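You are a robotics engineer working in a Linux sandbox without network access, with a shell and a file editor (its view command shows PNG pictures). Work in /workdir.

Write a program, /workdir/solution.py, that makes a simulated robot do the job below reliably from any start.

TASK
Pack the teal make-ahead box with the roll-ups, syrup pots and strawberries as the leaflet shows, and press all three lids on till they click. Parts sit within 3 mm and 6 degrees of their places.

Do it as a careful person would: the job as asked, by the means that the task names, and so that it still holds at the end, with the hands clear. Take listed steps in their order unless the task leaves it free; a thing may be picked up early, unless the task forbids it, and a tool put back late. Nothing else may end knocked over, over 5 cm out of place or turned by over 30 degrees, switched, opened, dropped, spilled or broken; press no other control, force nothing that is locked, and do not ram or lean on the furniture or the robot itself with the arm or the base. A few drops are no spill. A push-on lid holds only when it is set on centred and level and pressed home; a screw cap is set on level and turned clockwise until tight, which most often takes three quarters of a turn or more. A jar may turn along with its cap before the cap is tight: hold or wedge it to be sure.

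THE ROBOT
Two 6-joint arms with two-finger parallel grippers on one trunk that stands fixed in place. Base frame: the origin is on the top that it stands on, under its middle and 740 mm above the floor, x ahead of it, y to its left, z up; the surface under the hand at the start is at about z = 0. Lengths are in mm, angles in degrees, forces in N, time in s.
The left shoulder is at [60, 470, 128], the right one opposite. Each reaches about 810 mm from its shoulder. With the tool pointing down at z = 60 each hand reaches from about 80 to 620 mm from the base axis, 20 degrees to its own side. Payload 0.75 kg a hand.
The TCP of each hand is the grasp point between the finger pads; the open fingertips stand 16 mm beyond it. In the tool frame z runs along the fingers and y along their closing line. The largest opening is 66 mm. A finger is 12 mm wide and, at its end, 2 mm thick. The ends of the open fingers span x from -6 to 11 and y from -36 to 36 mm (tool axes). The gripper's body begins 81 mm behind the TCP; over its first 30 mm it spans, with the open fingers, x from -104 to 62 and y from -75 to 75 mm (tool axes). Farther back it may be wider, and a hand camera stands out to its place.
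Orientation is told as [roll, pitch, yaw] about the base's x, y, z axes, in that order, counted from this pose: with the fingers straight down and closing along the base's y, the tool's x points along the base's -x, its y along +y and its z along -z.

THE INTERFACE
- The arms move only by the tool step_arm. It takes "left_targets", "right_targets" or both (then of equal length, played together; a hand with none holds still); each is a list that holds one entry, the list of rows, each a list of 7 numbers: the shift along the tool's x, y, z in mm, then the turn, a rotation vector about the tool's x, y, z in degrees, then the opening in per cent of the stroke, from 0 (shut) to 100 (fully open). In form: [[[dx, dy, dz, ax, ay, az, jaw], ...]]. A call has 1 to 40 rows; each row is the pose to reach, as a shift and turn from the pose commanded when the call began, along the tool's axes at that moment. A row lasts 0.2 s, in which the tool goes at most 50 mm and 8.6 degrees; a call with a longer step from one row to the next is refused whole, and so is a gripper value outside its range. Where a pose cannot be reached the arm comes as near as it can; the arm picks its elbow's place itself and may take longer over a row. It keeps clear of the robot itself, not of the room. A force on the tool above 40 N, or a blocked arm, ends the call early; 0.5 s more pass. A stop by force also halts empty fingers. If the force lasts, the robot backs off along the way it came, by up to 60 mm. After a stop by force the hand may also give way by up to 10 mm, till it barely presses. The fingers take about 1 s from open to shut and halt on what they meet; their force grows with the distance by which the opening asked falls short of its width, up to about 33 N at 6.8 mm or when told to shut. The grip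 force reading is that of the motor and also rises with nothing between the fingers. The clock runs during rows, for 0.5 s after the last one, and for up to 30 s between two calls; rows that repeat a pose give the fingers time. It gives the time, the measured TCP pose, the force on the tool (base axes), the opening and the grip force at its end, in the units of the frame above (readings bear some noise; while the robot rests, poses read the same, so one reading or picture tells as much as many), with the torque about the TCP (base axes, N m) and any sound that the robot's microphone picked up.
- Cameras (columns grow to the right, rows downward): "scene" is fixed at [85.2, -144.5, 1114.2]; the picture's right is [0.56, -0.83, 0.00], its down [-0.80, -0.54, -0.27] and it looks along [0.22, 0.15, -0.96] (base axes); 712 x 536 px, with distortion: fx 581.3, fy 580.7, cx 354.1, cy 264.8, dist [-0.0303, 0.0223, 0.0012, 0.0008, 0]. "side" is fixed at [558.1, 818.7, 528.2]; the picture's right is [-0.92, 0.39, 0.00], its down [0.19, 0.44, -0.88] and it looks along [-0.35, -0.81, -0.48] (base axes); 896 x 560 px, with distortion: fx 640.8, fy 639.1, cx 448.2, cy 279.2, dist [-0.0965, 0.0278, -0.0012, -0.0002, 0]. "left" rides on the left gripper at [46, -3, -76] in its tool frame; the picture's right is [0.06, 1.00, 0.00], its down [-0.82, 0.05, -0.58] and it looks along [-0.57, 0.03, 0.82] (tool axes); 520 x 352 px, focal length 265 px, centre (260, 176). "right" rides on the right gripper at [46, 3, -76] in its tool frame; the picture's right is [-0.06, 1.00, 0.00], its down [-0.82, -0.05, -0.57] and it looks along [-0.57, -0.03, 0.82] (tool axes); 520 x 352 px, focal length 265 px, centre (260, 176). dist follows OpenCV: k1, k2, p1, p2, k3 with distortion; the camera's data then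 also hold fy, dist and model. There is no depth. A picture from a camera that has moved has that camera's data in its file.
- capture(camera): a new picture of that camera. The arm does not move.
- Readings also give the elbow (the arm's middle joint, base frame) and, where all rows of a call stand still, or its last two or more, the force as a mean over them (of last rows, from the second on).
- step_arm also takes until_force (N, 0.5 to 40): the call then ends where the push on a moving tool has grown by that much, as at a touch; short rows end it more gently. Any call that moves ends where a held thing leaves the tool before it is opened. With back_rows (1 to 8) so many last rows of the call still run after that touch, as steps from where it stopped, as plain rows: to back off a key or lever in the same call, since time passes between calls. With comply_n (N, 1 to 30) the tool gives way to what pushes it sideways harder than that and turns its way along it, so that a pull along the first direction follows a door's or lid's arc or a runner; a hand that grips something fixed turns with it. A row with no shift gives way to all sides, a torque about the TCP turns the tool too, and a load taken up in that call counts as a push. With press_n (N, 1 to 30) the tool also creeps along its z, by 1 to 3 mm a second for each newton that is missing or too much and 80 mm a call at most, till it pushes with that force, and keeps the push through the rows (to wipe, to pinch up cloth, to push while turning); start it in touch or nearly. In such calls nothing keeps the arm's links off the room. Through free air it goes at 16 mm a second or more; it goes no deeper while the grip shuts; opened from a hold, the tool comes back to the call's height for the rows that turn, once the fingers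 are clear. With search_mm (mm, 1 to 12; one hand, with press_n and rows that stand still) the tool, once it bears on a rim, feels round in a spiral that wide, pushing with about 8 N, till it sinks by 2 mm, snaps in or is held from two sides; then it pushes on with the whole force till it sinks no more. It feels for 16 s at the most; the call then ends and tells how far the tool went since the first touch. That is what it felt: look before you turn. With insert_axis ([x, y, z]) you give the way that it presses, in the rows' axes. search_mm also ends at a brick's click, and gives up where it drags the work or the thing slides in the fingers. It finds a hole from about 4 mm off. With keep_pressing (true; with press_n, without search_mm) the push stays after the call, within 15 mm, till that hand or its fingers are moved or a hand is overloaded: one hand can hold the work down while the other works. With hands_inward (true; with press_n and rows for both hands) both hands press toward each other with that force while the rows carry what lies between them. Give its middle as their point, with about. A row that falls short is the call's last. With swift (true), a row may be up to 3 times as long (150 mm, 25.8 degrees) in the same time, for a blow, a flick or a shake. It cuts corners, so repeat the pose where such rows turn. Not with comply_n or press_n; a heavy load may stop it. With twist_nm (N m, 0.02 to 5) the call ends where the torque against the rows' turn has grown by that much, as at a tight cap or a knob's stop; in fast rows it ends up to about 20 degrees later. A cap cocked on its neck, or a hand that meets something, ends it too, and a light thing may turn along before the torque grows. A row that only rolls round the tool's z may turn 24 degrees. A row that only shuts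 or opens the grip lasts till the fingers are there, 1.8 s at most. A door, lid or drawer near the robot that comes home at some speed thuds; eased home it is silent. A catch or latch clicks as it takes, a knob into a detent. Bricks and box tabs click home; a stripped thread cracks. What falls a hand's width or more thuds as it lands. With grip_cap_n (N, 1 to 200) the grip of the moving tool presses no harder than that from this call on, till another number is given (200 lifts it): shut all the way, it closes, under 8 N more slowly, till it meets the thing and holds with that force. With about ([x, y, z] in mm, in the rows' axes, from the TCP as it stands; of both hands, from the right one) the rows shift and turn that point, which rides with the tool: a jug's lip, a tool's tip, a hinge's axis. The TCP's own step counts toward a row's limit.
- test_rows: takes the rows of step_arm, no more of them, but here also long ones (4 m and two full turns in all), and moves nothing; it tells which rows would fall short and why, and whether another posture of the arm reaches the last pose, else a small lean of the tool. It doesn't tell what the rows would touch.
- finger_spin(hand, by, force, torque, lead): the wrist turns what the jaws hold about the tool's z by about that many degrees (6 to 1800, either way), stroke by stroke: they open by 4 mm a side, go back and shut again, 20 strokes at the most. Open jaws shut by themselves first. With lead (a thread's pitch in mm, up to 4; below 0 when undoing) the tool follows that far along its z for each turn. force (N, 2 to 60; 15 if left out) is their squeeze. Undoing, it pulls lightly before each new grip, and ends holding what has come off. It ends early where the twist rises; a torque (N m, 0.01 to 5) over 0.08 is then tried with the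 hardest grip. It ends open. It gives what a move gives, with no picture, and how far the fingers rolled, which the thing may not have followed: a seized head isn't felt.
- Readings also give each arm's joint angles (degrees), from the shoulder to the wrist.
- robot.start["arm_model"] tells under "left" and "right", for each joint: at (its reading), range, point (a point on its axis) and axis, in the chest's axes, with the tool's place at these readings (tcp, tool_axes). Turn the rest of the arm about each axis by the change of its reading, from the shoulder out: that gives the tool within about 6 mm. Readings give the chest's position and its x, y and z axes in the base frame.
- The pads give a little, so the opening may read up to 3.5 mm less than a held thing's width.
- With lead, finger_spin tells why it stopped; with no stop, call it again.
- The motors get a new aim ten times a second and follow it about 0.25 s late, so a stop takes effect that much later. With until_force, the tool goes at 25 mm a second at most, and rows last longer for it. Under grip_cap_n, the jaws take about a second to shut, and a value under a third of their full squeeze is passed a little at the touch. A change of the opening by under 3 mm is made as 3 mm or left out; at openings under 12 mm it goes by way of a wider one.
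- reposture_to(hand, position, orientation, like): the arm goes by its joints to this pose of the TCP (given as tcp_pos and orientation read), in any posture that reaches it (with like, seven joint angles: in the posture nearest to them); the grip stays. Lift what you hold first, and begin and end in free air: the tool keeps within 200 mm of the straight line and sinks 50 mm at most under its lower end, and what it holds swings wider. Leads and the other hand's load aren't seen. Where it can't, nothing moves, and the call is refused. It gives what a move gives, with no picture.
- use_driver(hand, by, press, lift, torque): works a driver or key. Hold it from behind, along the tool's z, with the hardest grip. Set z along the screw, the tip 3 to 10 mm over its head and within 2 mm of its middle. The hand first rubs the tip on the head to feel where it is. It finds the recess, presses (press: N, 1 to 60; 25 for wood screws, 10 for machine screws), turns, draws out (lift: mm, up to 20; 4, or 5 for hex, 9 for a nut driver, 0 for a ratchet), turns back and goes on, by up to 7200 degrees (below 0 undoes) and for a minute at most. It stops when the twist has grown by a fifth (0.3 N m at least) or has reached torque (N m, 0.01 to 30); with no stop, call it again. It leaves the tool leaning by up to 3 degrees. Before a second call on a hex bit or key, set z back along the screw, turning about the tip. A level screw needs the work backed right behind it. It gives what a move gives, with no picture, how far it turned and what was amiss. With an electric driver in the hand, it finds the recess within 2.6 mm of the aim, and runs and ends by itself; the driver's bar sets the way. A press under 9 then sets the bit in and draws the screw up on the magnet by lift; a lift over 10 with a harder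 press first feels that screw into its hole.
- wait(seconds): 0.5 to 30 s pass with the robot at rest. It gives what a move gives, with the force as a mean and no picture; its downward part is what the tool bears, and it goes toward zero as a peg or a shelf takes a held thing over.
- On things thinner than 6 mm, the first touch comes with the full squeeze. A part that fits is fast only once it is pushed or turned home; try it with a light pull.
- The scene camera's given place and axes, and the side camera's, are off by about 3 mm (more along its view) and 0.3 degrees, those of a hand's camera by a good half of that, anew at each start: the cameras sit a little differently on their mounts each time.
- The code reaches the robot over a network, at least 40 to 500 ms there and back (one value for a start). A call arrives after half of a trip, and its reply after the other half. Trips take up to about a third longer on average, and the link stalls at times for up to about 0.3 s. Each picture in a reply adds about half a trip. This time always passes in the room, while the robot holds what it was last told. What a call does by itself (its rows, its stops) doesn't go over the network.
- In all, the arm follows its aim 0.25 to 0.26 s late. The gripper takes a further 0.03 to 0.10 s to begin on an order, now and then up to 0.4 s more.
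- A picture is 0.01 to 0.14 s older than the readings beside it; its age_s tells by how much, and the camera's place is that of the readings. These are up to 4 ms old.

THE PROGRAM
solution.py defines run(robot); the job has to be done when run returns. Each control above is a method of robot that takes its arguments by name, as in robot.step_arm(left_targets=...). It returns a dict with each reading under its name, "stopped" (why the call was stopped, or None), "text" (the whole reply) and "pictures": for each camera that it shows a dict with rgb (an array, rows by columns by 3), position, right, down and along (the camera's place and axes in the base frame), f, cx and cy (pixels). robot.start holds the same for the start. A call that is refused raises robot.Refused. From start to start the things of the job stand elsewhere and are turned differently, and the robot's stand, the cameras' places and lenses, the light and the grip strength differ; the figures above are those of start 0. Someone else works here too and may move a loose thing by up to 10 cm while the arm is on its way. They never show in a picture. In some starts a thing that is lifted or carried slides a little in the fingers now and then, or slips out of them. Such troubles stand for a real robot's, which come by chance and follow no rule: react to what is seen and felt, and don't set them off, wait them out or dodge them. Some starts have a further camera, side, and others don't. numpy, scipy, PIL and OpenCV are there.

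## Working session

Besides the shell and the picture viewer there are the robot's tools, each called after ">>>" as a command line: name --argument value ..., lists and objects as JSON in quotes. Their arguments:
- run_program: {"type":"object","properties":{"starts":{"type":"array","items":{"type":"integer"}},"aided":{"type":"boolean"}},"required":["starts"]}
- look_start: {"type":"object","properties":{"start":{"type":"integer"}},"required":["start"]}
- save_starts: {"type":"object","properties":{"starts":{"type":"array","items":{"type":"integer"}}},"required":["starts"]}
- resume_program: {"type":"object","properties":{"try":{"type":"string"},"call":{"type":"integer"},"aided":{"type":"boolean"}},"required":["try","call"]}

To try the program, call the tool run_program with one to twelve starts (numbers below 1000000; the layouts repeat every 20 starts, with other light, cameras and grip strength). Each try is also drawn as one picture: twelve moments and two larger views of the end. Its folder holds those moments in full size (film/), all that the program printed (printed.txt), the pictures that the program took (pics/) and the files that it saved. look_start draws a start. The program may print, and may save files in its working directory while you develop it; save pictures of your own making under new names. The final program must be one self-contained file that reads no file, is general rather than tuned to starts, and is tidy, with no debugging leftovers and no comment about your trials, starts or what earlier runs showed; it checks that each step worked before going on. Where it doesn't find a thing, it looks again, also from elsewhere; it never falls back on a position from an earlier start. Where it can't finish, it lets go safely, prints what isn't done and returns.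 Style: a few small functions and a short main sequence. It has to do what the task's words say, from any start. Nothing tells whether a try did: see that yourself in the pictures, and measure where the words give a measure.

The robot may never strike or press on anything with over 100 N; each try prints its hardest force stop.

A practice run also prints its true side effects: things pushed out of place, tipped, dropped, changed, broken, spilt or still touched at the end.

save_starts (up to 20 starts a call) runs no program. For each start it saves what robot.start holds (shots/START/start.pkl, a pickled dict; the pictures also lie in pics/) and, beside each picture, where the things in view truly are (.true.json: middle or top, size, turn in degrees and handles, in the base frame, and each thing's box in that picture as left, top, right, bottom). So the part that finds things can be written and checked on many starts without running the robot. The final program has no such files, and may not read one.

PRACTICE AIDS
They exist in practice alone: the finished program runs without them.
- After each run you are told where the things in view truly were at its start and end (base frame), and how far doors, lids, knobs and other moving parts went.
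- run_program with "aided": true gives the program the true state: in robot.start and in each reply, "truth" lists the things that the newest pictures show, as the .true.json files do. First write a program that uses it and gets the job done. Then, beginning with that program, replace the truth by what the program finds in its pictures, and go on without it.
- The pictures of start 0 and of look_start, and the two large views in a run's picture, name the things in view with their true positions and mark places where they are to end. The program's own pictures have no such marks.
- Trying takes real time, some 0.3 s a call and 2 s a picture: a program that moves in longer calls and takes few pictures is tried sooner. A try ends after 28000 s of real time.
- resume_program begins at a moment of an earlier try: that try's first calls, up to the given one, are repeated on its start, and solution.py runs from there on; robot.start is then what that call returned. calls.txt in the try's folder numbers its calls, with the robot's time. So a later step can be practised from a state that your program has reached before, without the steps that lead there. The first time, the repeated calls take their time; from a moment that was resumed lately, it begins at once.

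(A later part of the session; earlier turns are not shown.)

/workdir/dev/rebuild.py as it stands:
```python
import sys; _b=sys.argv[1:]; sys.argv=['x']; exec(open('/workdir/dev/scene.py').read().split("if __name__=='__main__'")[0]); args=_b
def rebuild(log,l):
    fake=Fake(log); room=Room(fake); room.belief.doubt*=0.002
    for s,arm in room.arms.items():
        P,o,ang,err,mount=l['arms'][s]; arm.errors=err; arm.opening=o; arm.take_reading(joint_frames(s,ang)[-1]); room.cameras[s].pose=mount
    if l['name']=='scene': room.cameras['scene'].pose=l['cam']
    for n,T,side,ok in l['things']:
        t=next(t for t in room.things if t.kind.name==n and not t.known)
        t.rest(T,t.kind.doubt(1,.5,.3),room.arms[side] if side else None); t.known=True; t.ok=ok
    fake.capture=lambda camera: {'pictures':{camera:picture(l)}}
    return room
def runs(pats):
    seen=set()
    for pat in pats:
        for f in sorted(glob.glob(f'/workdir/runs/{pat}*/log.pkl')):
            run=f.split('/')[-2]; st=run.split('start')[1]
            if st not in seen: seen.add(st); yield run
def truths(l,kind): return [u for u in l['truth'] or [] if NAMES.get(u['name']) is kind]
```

```bash
cd /workdir && cat dev/bpairs.py dev/skin.py; ls -la w/bpairs.pkl; grep -n "strawberry" runs/058_start175/trace.txt | head -50
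```

```text
"""collects the looks at each strawberry: (run, look number, picture, pose in camera, truth, in box, held)"""
exec(open('/workdir/dev/rebuild.py').read())
import re
out=[]
for pat in args:
  for f in sorted(glob.glob(f'/workdir/runs/{pat}*/log.pkl')):
    run=f.split('/')[-2]; L=looks(run); tr=open(f.replace('log.pkl','trace.txt')).read().split('\n')
    # looks that precede a grasp's closing, and those that precede a CHECK
    tags={}; last=[]; stage=None
    for l in tr:
        if l.startswith('-- '): stage=l.split()[1:]; 
        m=re.match(r'LOOK (\d+)',l)
        if m and stage and 'strawberry' in stage: tags[int(m[1])]=(stage[0],stage[-1])
    for n,(st,side) in tags.items():
        l=L.get(n)
        if not l or l['name']!=side or st not in('grasp','approach') or not l['truth']: continue
        box=[t[1] for t in l['things'] if t[0]=='box']
        bs=[t for t in l['things'] if t[0]=='strawberry']
        if not box or not bs: continue
        tool=l['arms'][side][0]; k=min(range(len(bs)),key=lambda k:apart(bs[k][1],tool)); t=bs[k]
        u=truths(l,BERRY)
        if not u or not t[3]: continue
        u=min(u,key=lambda u:norm(u['centre'][:2]-t[1][:2,3]))
        if norm(u['centre'][:2]-t[1][:2,3])>25: continue
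        out.append(dict(run=run,n=n,k=k,stage=st,side=side,pic=l['pic'],png=l['png'],T=inv(l['cam'])@t[1],place=t[1],truth=u,held=bool(t[2]),inbox=bool((abs((inv(box[0])@t[1])[:2,3])<(115,93)).all())))
pickle.dump(out,open('/workdir/w/bpairs.pkl','wb')); print(len(out))
import sys; args=sys.argv[1:]; sys.argv=['x']; exec(open('/workdir/dev/lv.py').read().split("if __name__")[0])
D=pickle.load(open('/workdir/w/bpairs.pkl','rb'))
PROFILE=[(7.4, -18.5), (11.1, -17.5), (15.1, -12), (16.6, -5), (15.4, 2), (13.2, 9), (9.7, 16),(5.6, 22), (1.5, 23.6)]
LYING=level(-0.95, -0.3, 14.2, -9.3) @ pose(turn=(0, 24.2, 0))
xs=np.arange(-15,19,.6); rs=np.interp(xs,*np.array(PROFILE).T[::-1])
SKIN=carried(LYING,lathe(zip(rs,xs),180)[:,[2,0,1]]).reshape(len(xs),180,3)
NORMALS=np.cross(np.gradient(SKIN,axis=1),np.gradient(SKIN,axis=0)); NORMALS/=norm(NORMALS,axis=2,keepdims=True)
def skin(view,T,mode=0):
    points=carried(T,SKIN); facing=-(NORMALS@T[:3,:3].T*points).sum(-1)/norm(points,axis=2)
    colours=view.colours(view.pixels(points)); r,g,b=np.moveaxis(colours,-1,0)
    blur=lambda a,s=3: ndimage.gaussian_filter(a,s,mode=('nearest','wrap'))
    seeds=[(g-b)/(r+20),np.log(g+10),(g-.7*b)/(r+20)][mode]
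    seeds=seeds-blur(seeds); seeds/=np.sqrt(blur(seeds**2))+1e-3
    w=np.clip(4*facing-1.2,0,1)*np.clip(4*blur(RED(colours))-2,0,1)
    return seeds*w,w
def compare(a,b):
    F=lambda m:np.fft.rfft2(m,(len(m)+8,180))
    cc=lambda p,q:np.fft.fftshift(np.fft.irfft2(F(q)*F(p).conj()))
    z=cc(a[0],b[0])/np.sqrt(cc(a[1]**2,b[1]**2).clip(0)+50)
    m=len(z)//2; z=z[m-4:m+5]
    i,j=np.unravel_index(z.argmax(),z.shape); far=z.copy(); far[:,max(j-4,0):j+5]=0
    return 2*(j-90),z[i,j],far.max(),i-4
def V(d): return View({**d['pic'],'rgb':cv2.imdecode(d['png'],1)[:,:,::-1].copy()})
if __name__=='__main__':
    mode=int(args[0]); ref={}; rows=[]; ims=[]
    for i,d in enumerate(D):
        key=d['run'],d['k']
        if d['held']: continue
        if not d['inbox']:
            if d['stage']=='grasp' and key not in ref and d['truth']['tilt']<3: ref[key]=skin(V(d),d['T'],mode),d
        elif key in ref and d['stage']=='approach':
            b=skin(V(d),d['T'],mode); res=compare(ref[key][0],b); dist=norm(d['T'][:3,3])
            rows.append((d['run'],d['n'],d['side'],ref[key][1]['side'],round(dist),d['truth']['tilt'],*res))
            if len(ims)<24 and dist<165 and i%5==0: ims+=[np.repeat(cv2.resize((128+50*m[0]).clip(0,255).astype(np.uint8),None,fx=3,fy=3)[...,None],3,2) for m in(ref[key][0],b)]
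    tile(ims,4); pickle.dump(rows,open('/workdir/w/skinrows.pkl','wb'))
    for near in (1,0):
        R=[r for r in rows if (r[4]<165)==near]; print('near' if near else 'far',len(R))
        for t in sorted({r[5] for r in R}):
            S=[r for r in R if r[5]==t]
            if t==0:
                a=np.array([r[6:9] for r in S]); print(' tilt 0',len(S),'|angle|>8:',(abs(a[:,0])>8).sum(),'angle pct',np.percentile(a[:,0],[2,10,50,90,98]),'z pct',np.percentile(a[:,1],[2,10,50,90]),'second',np.percentile(a[:,2],[10,50,90,98]))
                print('   ',[(r[6],round(r[7]),round(r[8])) for r in S if abs(r[6])>8][:30])
            else: print(' tilt',t,[(r[6],round(r[7]),round(r[8])) for r in S][:14])
-rw-r--r-- 1 agent agent 431153278 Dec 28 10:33 w/bpairs.pkl
6:LOOK 1 #7 scene 16.6s: SOUGHT tray (371.1 298.6 0.0 | 89.7 tilt 0.0); SOUGHT tray (369.6 -311.4 0.0 | 89.6 tilt 0.0); SOUGHT box (340.4 -8.3 0.0 | -84.7 tilt 0.0); SOUGHT box lid (418.3 -311.1 4.3 | 89.8 tilt 0.0); SOUGHT rack (417.7 384.6 4.3 | 90.0 tilt 0.0); SOUGHT roll-up (438.1 232.9 20.1 | 90.3 tilt 0.0); SOUGHT roll-up (495.9 234.0 20.1 | 90.4 tilt 0.0); SOUGHT roll-up (382.2 232.9 20.1 | 90.2 tilt 0.0); SOUGHT roll-up (324.9 232.5 20.1 | 90.1 tilt 0.0); SOUGHT pot lid (257.6 -420.0 4.3 | 0.0 tilt 0.0); SOUGHT pot lid (136.3 -348.5 0.0 | 0.0 tilt 0.0); SOUGHT strawberry (257.9 187.8 5.8 | -93.5 tilt 0.0); SOUGHT strawberry (257.6 261.7 5.8 | -93.5 tilt 0.0); SOUGHT long divider (287.0 -255.3 4.3 | 89.7 tilt 0.0); SOUGHT short divider (247.2 -220.2 4.3 | 89.9 tilt 0.0); SOUGHT syrup pot (266.9 339.2 4.3 | 0.0 tilt 0.0); SOUGHT syrup pot (260.9 424.2 4.3 | -0.0 tilt 0.0)
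16:LOOK 6 #17 left 0.6s: box ERR(7.1 -0.4 -0.2|-0.7); box lid d[-6.6 -1.6 -0.  -0.  -0.   1.3] ERR(5.3 0.0 -0.2|1.2); rack d[-3.6 -1.9  0.1  0.   0.1 -0.4] ERR(9.2 1.5 0.3|-0.3); roll-up d[-8.7  1.2  0.9 -0.   0.  -0.5] ERR(8.7 -0.1 -1.1|-0.1); roll-up d[-9.6  2.3  1.2  0.   0.  -0.6] ERR(9.4 -0.1 -0.8|-0.2); roll-up d[-7.8  1.7  1.  -0.   0.  -0.2] ERR(8.3 0.3 -0.9|0.1); roll-up d[-7.1  1.   1.1 -0.   0.   0. ] ERR(7.7 0.5 -0.8|0.1); strawberry d[-0.5  2.6 -0.  -0.   0.   1.1] ERR(7.1 2.2 0.5|-2.3); syrup pot d[ 1.  -2.6  0.1 -0.  -0.  -0. ] ERR(7.8 1.6 -0.1|0.0)
32:LOOK 13 #33 right 0.5s: box ERR(5.6 0.8 -0.4|-0.5); rack ERR(7.7 2.1 0.2|-0.1); roll-up ERR(7.3 1.1 -0.5|0.0); roll-up ERR(7.1 1.4 -0.0|0.3); roll-up ERR(6.6 1.6 0.3|0.2); strawberry d[ 0.2  0.3 -0.   0.   0.   3.9] ERR(6.3 1.8 0.5|1.6); syrup pot ERR(6.6 1.6 -0.1|0.0); syrup pot d[ 0.5 -1.5 -0.  -0.   0.  -0. ] ERR(7.4 2.6 -0.2|0.0); strawberry <0.98/0.98/0 0.98/0.98/0> d[2.  1.2 0.  0.  0.  5.2] ERR(6.0 0.8 0.5|1.7)
42:LOOK 16 #41 left 0.4s: box <0.98/0.94/4 0.98/0.94/3> ERR(5.4 0.7 -0.5|-0.5); roll-up ERR(6.9 0.9 -0.5|-0.1); roll-up ERR(8.1 0.5 -1.6|-0.2); roll-up ERR(6.8 1.0 -0.2|0.1); roll-up ERR(6.4 1.2 0.3|0.0); strawberry ERR(6.0 0.8 0.5|0.9); strawberry ERR(6.3 1.3 0.4|2.0)
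53:LOOK 19 #50 left 0.2s: box <0.90/0.89/0 0.90/0.90/0> ERR(5.6 -0.1 3.3|-0.4); roll-up ERR(6.3 1.3 0.5|-0.1); strawberry ERR(6.1 1.1 0.5|0.7)
58:LOOK 20 #53 left 0.2s: box <0.87/0.86/0 0.87/0.88/0> ERR(5.7 -0.0 6.3|0.1); strawberry ERR(6.2 1.4 0.5|1.9); syrup pot ?? <0.37/0.37/0>
63:LOOK 23 #58 right 0.5s: box <0.93/0.85/3 0.95/0.86/1> ERR(4.8 0.1 -0.4|-0.1); roll-up ERR(7.6 0.7 -1.3|-0.2); strawberry ERR(6.2 1.1 0.4|1.9); syrup pot ERR(6.3 1.1 -0.0|0.0); syrup pot ?? <0.37/0.35/0>
67:LOOK 25 #62 right 0.5s: box <0.93/0.88/3 0.93/0.88/0> ERR(4.3 -0.1 -0.1|0.0); roll-up ERR(7.4 0.7 -1.3|-0.2); strawberry ?? <0.38/0.38/0>; strawberry ERR(6.1 1.1 0.4|1.9); syrup pot ERR(6.2 1.2 0.0|0.0); syrup pot ?? <0.36/0.35/0> OFF [1.2 4.4 0.2]
75:LOOK 26 #68 left 0.4s: box <0.97/0.93/1 0.97/0.93/1> d[-0.2  1.2 -0.  -0.1 -0.1 -0. ] ERR(5.2 0.3 -0.0|0.2); roll-up ERR(6.6 0.6 -0.4|-0.1); roll-up ERR(7.2 0.6 -1.3|-0.3); roll-up ERR(6.4 0.9 0.2|0.2); roll-up ERR(6.1 0.9 0.6|-0.1); strawberry ERR(5.8 0.8 0.4|0.5)
77:LOOK 27 #70 left 0.3s: box <0.98/0.97/0 0.98/0.97/0> ERR(5.3 0.4 -0.1|0.2); roll-up ERR(6.3 0.6 -0.2|-0.1); roll-up ERR(7.1 0.6 -1.3|-0.3); roll-up ERR(6.2 0.9 0.2|0.2); roll-up ERR(5.9 0.9 0.7|-0.1); strawberry ERR(5.7 0.8 0.4|0.7)
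120:LOOK 38 #104 right 0.4s: box <1.00/0.84/3 1.00/0.85/3> ERR(4.5 1.1 0.2|0.1); strawberry ERR(5.5 0.7 0.4|0.8); short divider ERR(4.7 -0.3 0.4|0.0); long divider <0.76/0.76/2 0.77/0.79/1> d[-0.2  1.3  0.1 -0.3  0.  -0.6]
166:LOOK 51 #141 right 0.6s: box <0.66/0.74/0 0.66/0.74/0> ERR(4.4 0.6 0.1|0.0); rack ERR(6.6 1.4 0.2|-0.2); roll-up ERR(5.8 0.8 0.1|0.2); roll-up ERR(5.6 0.8 0.6|-0.1); strawberry NO <0.34/0.34/0>; strawberry ERR(5.5 0.9 0.4|1.9); syrup pot ERR(5.7 1.0 0.0|0.0); syrup pot ?? <0.37/0.39/0>; short divider <0.97/0.97/0 0.97/0.97/0> ERR(4.5 -0.5 0.1|0.2)
168:LOOK 52 #143 right 0.5s: box <0.94/0.92/1 0.94/0.92/0> ERR(4.4 0.5 0.2|-0.0); rack ERR(6.6 1.4 0.2|-0.2); roll-up ERR(5.7 0.8 0.5|-0.1); strawberry NO <0.27/0.27/0>; strawberry ERR(5.5 0.9 0.4|2.0); syrup pot ERR(5.8 1.0 0.1|0.0); syrup pot NO <0.17/0.26/0>; short divider <0.96/0.96/0 0.96/0.96/0> ERR(4.5 -0.6 0.2|0.3)
196:LOOK 61 #164 right 0.8s: box <0.82/0.79/0 0.82/0.80/0> ERR(4.2 0.5 0.2|-0.0); roll-up ERR(5.3 0.5 -0.5|-0.0); roll-up ERR(5.6 0.1 -1.2|-0.0); roll-up ERR(5.4 0.7 -0.1|-0.0); strawberry ERR(5.1 0.5 0.4|0.8); strawberry ERR(5.1 0.7 0.4|1.9); short divider ERR(4.2 -0.7 0.4|0.3); syrup pot ERR(5.3 0.8 0.1|0.0); syrup pot ?? <0.48/0.42/0>; rack <0.86/0.75/2 0.89/0.76/2> ERR(5.3 0.5 1.6|0.0)
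200:LOOK 63 #168 right 0.8s: box <0.83/0.81/1 0.87/0.82/0> ERR(4.0 0.5 0.2|0.0); roll-up ERR(5.2 0.4 -0.5|-0.0); roll-up ERR(5.6 0.1 -1.2|-0.1); roll-up ERR(5.4 0.7 -0.1|-0.1); strawberry ERR(5.0 0.5 0.5|0.8); strawberry ERR(5.1 0.6 0.4|1.9); short divider ERR(4.1 -0.7 0.4|0.3); syrup pot ERR(5.3 0.7 0.1|0.0); syrup pot ?? <0.45/0.45/0>; rack <0.85/0.75/1 0.85/0.75/2> ERR(5.2 0.3 0.9|-0.0) OFF [ 0.5 46.7  0.1]
209:LOOK 65 #177 right 0.8s: box <0.86/0.82/0 0.87/0.82/0> ERR(4.1 0.4 0.2|-0.1); roll-up ERR(5.2 0.4 -0.5|-0.0); roll-up ERR(5.5 0.1 -1.2|-0.0); roll-up ERR(5.3 0.7 -0.1|-0.1); strawberry ERR(5.0 0.5 0.5|0.8); strawberry ERR(5.1 0.7 0.4|1.9); short divider ERR(4.1 -0.8 0.5|0.1); syrup pot ERR(5.3 0.7 0.1|0.0); syrup pot ?? <0.48/0.43/0>; rack <0.81/0.74/0 0.81/0.75/0> ERR(4.8 -0.3 1.0|0.1) OFF [0.7 3.1 0.3]
219:LOOK 68 #185 right 0.7s: box <0.92/0.85/1 0.94/0.85/0> ERR(4.1 0.2 0.2|-0.0); rack ERR(5.0 0.2 1.0|0.1); roll-up ERR(5.2 0.4 -0.5|-0.1); roll-up ERR(5.5 0.1 -1.1|-0.0); roll-up ERR(5.3 0.7 -0.1|-0.1); strawberry ERR(5.0 0.5 0.5|0.8); strawberry ERR(5.1 0.6 0.4|1.9); short divider ERR(4.2 -1.0 0.5|0.1); syrup pot ERR(5.3 0.7 0.1|0.0); syrup pot ?? <0.44/0.41/0>
225:LOOK 69 #188 left 0.5s: box ERR(4.0 0.2 0.3|0.0); rack ERR(4.9 0.2 1.1|0.1); roll-up ERR(5.2 0.3 -0.4|-0.1); roll-up ERR(5.5 0.0 -1.1|0.0); roll-up ERR(5.4 0.6 0.0|-0.1); strawberry ERR(5.1 0.5 0.4|0.8); strawberry ERR(5.2 0.6 0.3|1.9); short divider ERR(4.2 -0.9 0.5|0.2); roll-up <0.99/0.99/0 0.99/0.99/0> ERR(5.3 0.5 0.4|-0.1)
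227:LOOK 70 #190 left 0.5s: box ERR(4.0 0.2 0.3|0.0); rack ERR(4.8 0.2 1.1|0.2); roll-up ERR(5.2 0.2 -0.4|-0.0); roll-up ERR(5.4 0.5 0.0|-0.1); strawberry ERR(5.2 0.4 0.4|0.8); strawberry ERR(5.4 0.7 0.2|1.8); short divider ERR(4.1 -1.0 0.6|0.2); roll-up <0.98/0.98/0 0.98/0.98/0> ERR(5.4 0.5 0.5|-0.1)
232:LOOK 71 #193 left 0.3s: box ERR(4.0 0.1 0.3|0.0); roll-up ERR(5.3 0.4 0.0|-0.1); strawberry ERR(5.5 0.7 0.1|1.8); roll-up <0.99/0.99/0 0.98/0.98/0> ERR(5.4 0.5 0.5|-0.2)
236:LOOK 72 #197 left 0.3s: roll-up ERR(5.3 0.4 0.0|-0.1); strawberry ERR(5.5 0.7 0.1|1.7); roll-up <0.97/0.97/2 0.98/0.98/1> ERR(6.2 0.4 0.9|-0.1)
266:LOOK 82 #220 left 0.4s: box ERR(4.1 -0.1 0.4|0.0); rack ERR(4.8 0.2 1.2|0.2); roll-up ERR(5.1 0.0 -0.5|-0.0); roll-up ERR(5.4 -0.3 -1.1|-0.0); strawberry ERR(5.4 0.6 0.1|1.5); roll-up <0.99/0.99/0 0.99/0.98/0> ERR(5.1 0.3 -0.0|-0.1)
268:LOOK 83 #222 left 0.3s: roll-up ERR(5.1 0.1 -0.5|-0.0); roll-up ERR(5.4 -0.4 -1.1|-0.0); strawberry ERR(5.5 0.6 0.1|1.4); roll-up <0.99/0.99/0 0.99/0.99/0> ERR(5.1 0.3 -0.0|-0.1)
283:LOOK 87 #233 right 0.7s: box <0.96/0.85/0 0.96/0.85/0> ERR(4.1 -0.1 0.4|0.0); rack <0.88/0.73/0 0.88/0.74/0> ERR(4.9 0.3 1.2|0.2); roll-up ERR(5.3 -0.5 -1.1|-0.0); roll-up ERR(5.2 0.9 0.8|0.1); strawberry ERR(5.1 0.3 0.4|0.8); strawberry ERR(5.4 0.6 0.1|1.4); short divider ERR(4.2 -1.1 0.6|0.1); syrup pot ERR(5.3 0.5 0.1|0.0); syrup pot ?? <0.42/0.40/0>; roll-up <0.67/0.66/2 0.76/0.75/1> ERR(4.7 0.6 0.6|0.3)
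287:LOOK 89 #237 right 0.8s: box <0.96/0.84/0 0.96/0.84/0> ERR(4.1 -0.1 0.4|0.0); rack <0.68/0.59/0 0.53/0.59/0> ERR(4.9 0.2 1.2|0.2); roll-up ERR(5.2 -0.5 -1.1|-0.0); roll-up ERR(5.2 0.9 0.9|0.1); strawberry ERR(5.1 0.3 0.4|0.8); strawberry ERR(5.4 0.6 0.1|1.4); short divider ERR(4.2 -1.1 0.6|0.1); syrup pot ERR(5.2 0.4 0.1|0.0); syrup pot ?? <0.38/0.38/0>; roll-up <0.52/0.52/0 0.53/0.53/0> ERR(4.7 0.5 1.5|0.1)
291:LOOK 91 #241 right 0.7s: box <0.96/0.83/0 0.96/0.83/0> ERR(4.0 0.0 0.4|0.0); rack <0.81/0.60/0 0.93/0.66/0> ERR(4.8 -0.1 1.2|0.4); roll-up ERR(5.2 -0.5 -1.1|-0.0); roll-up NO <0.26/0.26/0>; strawberry ERR(5.1 0.3 0.4|0.8); strawberry ERR(5.4 0.6 0.1|1.4); short divider ERR(4.1 -1.0 0.6|0.1); syrup pot ERR(5.2 0.4 0.1|0.0); syrup pot ?? <0.37/0.37/0>; roll-up <0.58/0.58/0 0.63/0.63/0> ERR(4.5 0.6 1.5|0.0) OFF [0.7 3.2 0.4]
301:LOOK 94 #249 right 0.7s: box <0.94/0.84/1 0.95/0.85/0> ERR(4.0 -0.3 0.4|0.1); rack <0.88/0.73/0 0.89/0.72/0> ERR(4.8 0.1 1.3|0.2); roll-up ERR(5.2 -0.4 -1.1|-0.0); roll-up ERR(5.1 0.7 1.0|0.0); strawberry ERR(5.1 0.3 0.4|0.8); strawberry ERR(5.4 0.6 0.1|1.4); short divider ERR(4.1 -1.2 0.7|0.2); syrup pot ERR(5.2 0.5 0.1|0.0); syrup pot ?? <0.41/0.39/0>; roll-up <0.87/0.87/0 0.86/0.86/0> ERR(4.8 -0.1 0.1|-0.7)
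307:LOOK 95 #252 left 0.2s: roll-up ERR(5.2 -0.3 -1.2|0.0); strawberry ERR(5.4 0.6 0.1|1.4); roll-up <0.99/0.99/0 0.99/0.99/0> ERR(5.0 0.1 -0.5|0.0)
324:LOOK 100 #265 right 0.9s: box <0.93/0.87/2 0.96/0.89/0> ERR(3.9 -0.2 0.4|0.1); rack <0.85/0.73/0 0.88/0.74/0> ERR(4.7 0.1 1.3|0.2); roll-up ERR(5.1 -0.4 -1.1|0.1); roll-up ERR(4.7 0.1 0.5|-0.4); roll-up ERR(5.0 0.8 1.0|0.1); strawberry ERR(5.0 0.3 0.4|0.9); strawberry ERR(5.3 0.6 0.1|1.4); short divider ERR(4.0 -1.1 0.7|0.1); syrup pot ERR(5.1 0.5 0.1|0.0); syrup pot ?? <0.39/0.38/0>; roll-up <0.63/0.63/1 0.71/0.69/1> ERR(5.2 1.0 1.2|0.4)
328:LOOK 102 #269 right 0.9s: box <0.95/0.87/1 0.97/0.89/0> ERR(3.9 -0.2 0.4|0.0); rack <0.82/0.73/0 0.83/0.73/0> ERR(4.7 0.2 1.2|0.2); roll-up ERR(5.0 -0.4 -1.1|0.1); roll-up ERR(4.7 0.2 0.7|-0.4); roll-up ERR(5.0 0.8 1.0|-0.0); strawberry ERR(4.9 0.3 0.4|0.9); strawberry ERR(5.3 0.6 0.1|1.4); short divider ERR(4.0 -1.1 0.7|0.1); syrup pot ERR(5.1 0.5 0.1|0.0); syrup pot ?? <0.42/0.39/0>; roll-up <0.81/0.80/0 0.82/0.81/0> ERR(4.9 0.7 1.7|0.4)
332:LOOK 104 #273 right 0.8s: box <0.96/0.89/1 0.96/0.89/0> ERR(4.0 -0.3 0.4|-0.0); rack <0.80/0.71/0 0.82/0.71/0> ERR(4.6 -0.0 1.2|0.1); roll-up ERR(5.1 -0.4 -1.1|0.1); roll-up ERR(4.6 -0.1 0.8|-0.4); roll-up ERR(4.9 0.6 1.0|-0.1); strawberry ERR(4.9 0.3 0.4|0.9); strawberry ERR(5.3 0.6 0.1|1.4); short divider ERR(4.0 -1.2 0.7|0.0); syrup pot ERR(5.1 0.4 0.1|0.0); syrup pot ?? <0.41/0.39/0>; roll-up <0.73/0.73/0 0.71/0.71/0> ERR(4.8 0.8 2.3|0.3) OFF [0.7 2.9 0.1]
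342:LOOK 107 #281 right 0.8s: box <0.97/0.89/1 0.97/0.89/0> ERR(3.7 -0.4 0.4|0.1); roll-up ERR(5.0 0.5 0.5|0.3); roll-up ERR(5.0 -0.4 -1.0|0.1); roll-up ERR(4.3 0.0 0.9|-0.4); roll-up ERR(4.6 -0.3 1.1|0.0); strawberry ERR(4.9 0.3 0.4|0.9); strawberry ERR(5.2 0.6 0.1|1.4); short divider ERR(3.9 -1.2 0.7|0.1); syrup pot ERR(5.0 0.4 0.1|0.0); syrup pot ?? <0.47/0.42/0>; rack <0.87/0.76/0 0.87/0.76/0> ERR(4.3 0.1 1.2|0.2)
365:LOOK 113 #297 right 0.8s: box <0.93/0.86/1 0.93/0.86/1> ERR(3.8 -0.3 0.4|0.1); rack <0.75/0.67/0 0.75/0.69/0> ERR(4.3 0.2 1.2|0.2); roll-up ERR(4.9 0.7 0.7|0.3); roll-up ERR(4.3 0.0 0.7|-0.1); roll-up ERR(4.6 -0.2 1.1|0.1); strawberry ERR(4.9 0.3 0.4|0.9); strawberry ERR(5.3 0.6 0.1|1.4); short divider ERR(3.9 -1.2 0.7|0.1); syrup pot ERR(5.1 0.5 0.2|0.0); syrup pot ?? <0.42/0.41/0>; roll-up <0.88/0.86/1 0.88/0.86/0> ERR(4.6 -0.4 1.1|-0.5)
389:LOOK 121 #316 left 0.5s: box ERR(3.9 -0.4 0.4|-0.0); rack ERR(4.7 0.2 1.2|0.2); strawberry ERR(4.9 0.4 0.4|1.0); strawberry ERR(5.2 0.7 0.0|1.4); short divider ERR(3.8 -1.3 0.6|0.0); syrup pot ERR(5.5 1.0 -0.1|0.0); syrup pot <0.97/0.91/0 0.98/0.91/0> ERR(5.1 0.5 0.2|0.0)
391:LOOK 122 #318 left 0.5s: box ERR(3.9 -0.4 0.4|-0.0); rack ?? <0.40/0.46/0>; roll-up ERR(4.9 0.9 1.2|0.0); strawberry ERR(4.9 0.5 0.3|1.1); strawberry ERR(5.2 0.8 0.0|1.4); short divider ERR(3.9 -1.3 0.6|0.1); syrup pot <0.99/0.93/1 0.99/0.93/1> ERR(5.1 0.6 0.2|0.0)
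396:LOOK 123 #321 left 0.3s: box ERR(4.0 -0.5 0.4|-0.0); strawberry ERR(4.9 0.5 0.3|1.1); strawberry ERR(5.2 0.8 -0.0|1.5); syrup pot <1.00/0.92/1 1.00/0.92/1> ERR(5.2 0.5 0.3|0.0)
400:LOOK 124 #325 left 0.4s: box ERR(4.0 -0.5 0.4|-0.0); strawberry ERR(4.9 0.5 0.3|1.2); strawberry ERR(5.2 0.8 -0.1|1.6); syrup pot <0.97/0.91/1 0.97/0.90/0> ERR(5.7 0.8 0.3|0.0)
406:LOOK 126 #329 right 0.7s: box <0.96/0.89/1 0.96/0.89/1> ERR(4.0 -0.5 0.4|-0.0); roll-up ERR(4.7 -0.0 0.6|0.1); roll-up ERR(5.0 0.8 1.3|0.0); strawberry ERR(5.1 0.8 -0.1|1.6); short divider ERR(4.0 -1.2 0.6|0.0); syrup pot NO <0.29/0.35/0>; syrup pot <0.75/0.73/0 0.76/0.72/0> ERR(4.9 -0.3 0.3|0.0)
423:LOOK 131 #344 right 0.7s: box <0.93/0.87/1 0.93/0.87/1> ERR(4.1 0.3 0.4|-0.0); rack ERR(4.8 0.8 1.2|0.2); roll-up ERR(5.2 1.5 0.9|0.2); roll-up ERR(4.5 1.2 0.2|0.5); roll-up ERR(4.8 0.8 0.6|0.1); roll-up ERR(5.1 1.6 1.3|0.0); strawberry ERR(4.8 0.5 0.3|1.2); strawberry ERR(5.1 0.8 -0.1|1.5); short divider ERR(4.0 -0.5 0.6|0.0); syrup pot <0.95/0.90/0 0.95/0.90/0> ERR(4.1 0.1 0.1|0.0)
425:LOOK 132 #346 right 0.6s: box <0.93/0.87/2 0.93/0.87/0> ERR(4.2 0.4 0.4|0.1); rack ERR(4.8 0.9 1.2|0.2); roll-up ERR(5.1 1.6 1.0|0.2); roll-up ERR(4.6 1.5 0.4|0.6); roll-up ERR(4.8 0.9 0.6|0.2); roll-up ERR(5.1 1.7 1.3|0.1); strawberry ERR(4.8 0.5 0.3|1.2); short divider ERR(4.2 -0.4 0.6|0.1); syrup pot <0.98/0.96/0 0.98/0.96/0> ERR(4.2 0.4 0.0|0.0)
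466:LOOK 144 #378 right 0.7s: box <0.93/0.86/2 0.91/0.87/1> ERR(4.5 0.6 0.4|-0.1); rack ERR(5.3 1.0 1.2|0.1); roll-up ERR(5.7 1.8 1.0|0.1); roll-up ERR(5.1 1.5 0.6|0.4); roll-up ?? <0.43/0.43/1>; roll-up ERR(4.6 1.9 1.4|-0.1); strawberry ERR(4.8 0.6 0.3|1.2); strawberry ERR(5.1 0.9 -0.0|1.6); short divider ERR(4.3 -0.1 0.6|-0.0); syrup pot ERR(4.2 0.0 0.4|0.0); syrup pot <0.97/0.91/2 0.97/0.91/1> d[-1.2  0.2  0.6  0.1  0.1 -0. ] ERR(4.7 0.9 0.5|0.0)
468:LOOK 145 #380 right 0.7s: box <0.92/0.88/11 0.94/0.89/1> ERR(4.3 0.8 0.4|0.0); rack ERR(4.9 1.3 1.2|0.2); roll-up ERR(5.3 2.0 1.1|0.2); roll-up ERR(4.7 1.9 0.6|0.5); roll-up ERR(4.9 1.3 0.5|0.3); roll-up ERR(4.2 2.0 1.4|0.1); strawberry ERR(4.8 0.6 0.3|1.2); short divider ERR(4.3 0.1 0.6|0.1); syrup pot ERR(4.1 0.5 0.4|0.0); syrup pot <0.98/0.95/2 0.98/0.95/0> ERR(4.5 1.1 0.8|0.0)
508:LOOK 157 #411 right 0.8s: box <0.94/0.90/2 0.95/0.90/1> ERR(4.4 -0.3 0.4|0.0); syrup pot ?? <->; rack ERR(5.2 0.0 1.2|0.2); roll-up ERR(5.5 0.8 1.1|0.2); roll-up ERR(4.9 0.7 0.6|0.5); roll-up ERR(5.1 -0.1 0.3|0.3); roll-up ERR(4.4 0.9 1.5|0.0); strawberry ERR(4.8 0.5 0.3|1.2); strawberry ERR(5.1 0.7 -0.0|1.6); short divider ERR(4.3 -1.0 0.5|0.1); syrup pot ERR(4.5 -0.1 1.0|0.0); pot lid <0.89/0.89/0 0.89/0.89/0> ERR(5.2 -0.5 0.2|0.0)
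510:LOOK 158 #413 right 0.7s: box <0.95/0.90/1 0.95/0.90/0> ERR(4.3 -0.3 0.4|0.1); syrup pot ?? <->; rack ERR(5.1 0.1 1.2|0.2); roll-up ERR(5.4 0.8 1.1|0.2); roll-up ERR(4.8 0.8 0.6|0.5); roll-up ERR(5.1 0.0 0.3|0.4); roll-up ERR(4.4 0.9 1.5|0.1); strawberry ERR(4.8 0.5 0.4|1.2); short divider ERR(4.3 -1.0 0.5|0.1); syrup pot ERR(4.4 -0.1 1.0|0.0); pot lid <0.86/0.87/0 0.85/0.86/0> ERR(5.1 -0.5 0.3|0.0)
522:LOOK 160 #422 right 0.8s: box <0.95/0.91/1 0.95/0.91/1> ERR(4.5 0.1 0.4|0.1); syrup pot ?? <->; rack ERR(4.2 0.4 1.2|0.2); roll-up ERR(4.6 0.2 1.1|0.3); roll-up ERR(5.0 0.1 0.6|0.6); roll-up ERR(5.2 0.4 0.3|0.4); roll-up ERR(4.5 0.3 1.5|0.1); strawberry ERR(4.8 0.5 0.4|1.2); strawberry ERR(5.1 0.8 -0.0|1.6); short divider ERR(4.5 -0.6 0.5|0.2); syrup pot ERR(4.6 -0.7 1.0|0.0); pot lid <0.91/0.92/0 0.91/0.92/0> ERR(4.7 -1.0 1.4|0.0)
524:LOOK 161 #424 right 0.7s: box <0.93/0.89/2 0.93/0.89/0> ERR(4.6 0.3 0.4|0.1); syrup pot ?? <->; rack ERR(4.2 0.6 1.2|0.3); roll-up ERR(4.6 0.4 1.1|0.3); roll-up ERR(5.0 0.3 0.6|0.6); roll-up ERR(5.2 0.6 0.3|0.4); roll-up ERR(4.5 0.4 1.5|0.1); strawberry ERR(4.8 0.5 0.4|1.2); short divider ERR(4.6 -0.5 0.5|0.2); syrup pot ERR(4.6 -0.6 1.0|0.0); pot lid <0.85/0.86/1 0.84/0.85/0> ERR(4.8 -0.6 1.2|0.0)
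547:LOOK 167 #440 right 0.7s: box <0.95/0.91/2 0.96/0.92/1> ERR(4.4 0.6 0.4|0.1); syrup pot <0.93/0.93/1 0.95/0.94/0> ERR(4.4 -0.2 1.1|0.0); rack ERR(4.1 0.9 1.2|0.2); roll-up ERR(4.4 0.7 1.2|0.3); roll-up ?? <0.44/0.44/0>; roll-up ERR(4.3 0.8 1.6|0.1); pot lid ERR(4.6 -0.2 1.1|0.0); strawberry ERR(4.8 0.5 0.4|1.2); strawberry ERR(5.1 0.8 0.0|1.6); short divider ERR(4.4 -0.1 0.6|0.2); pot lid <0.98/0.95/1 0.97/0.95/0> ERR(5.2 -0.8 2.0|0.0)
564:LOOK 173 #455 right 0.8s: box <0.91/0.89/1 0.91/0.89/1> ERR(4.6 0.7 0.4|0.1); syrup pot ?? <->; rack ERR(4.3 1.0 1.2|0.3); roll-up ERR(4.6 0.8 1.2|0.3); roll-up ERR(5.0 0.7 0.7|0.6); roll-up ?? <0.46/0.46/0>; roll-up ERR(4.5 0.8 1.6|0.1); pot lid ERR(4.8 0.1 1.0|0.0); strawberry ERR(4.8 0.5 0.4|1.2); strawberry ERR(5.1 0.8 0.0|1.6); short divider ERR(4.7 -0.0 0.6|0.2); pot lid <0.89/0.90/1 0.88/0.89/1> ERR(4.3 0.8 0.7|0.0)
566:LOOK 174 #457 right 0.7s: box <0.92/0.90/1 0.88/0.88/0> ERR(4.5 0.6 0.4|0.2); syrup pot ?? <->; rack ERR(4.2 0.9 1.2|0.3); roll-up ERR(4.5 0.7 1.2|0.3); roll-up ERR(4.9 0.6 0.7|0.6); roll-up ?? <0.48/0.48/0>; roll-up ERR(4.5 0.7 1.6|0.1); pot lid ERR(4.7 -0.0 0.9|0.0); strawberry ERR(4.8 0.5 0.4|1.2); short divider ERR(4.6 -0.1 0.7|0.2); pot lid <0.88/0.89/1 0.86/0.87/1> ERR(4.2 0.6 1.0|0.0)
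569:-- fill strawberry
```

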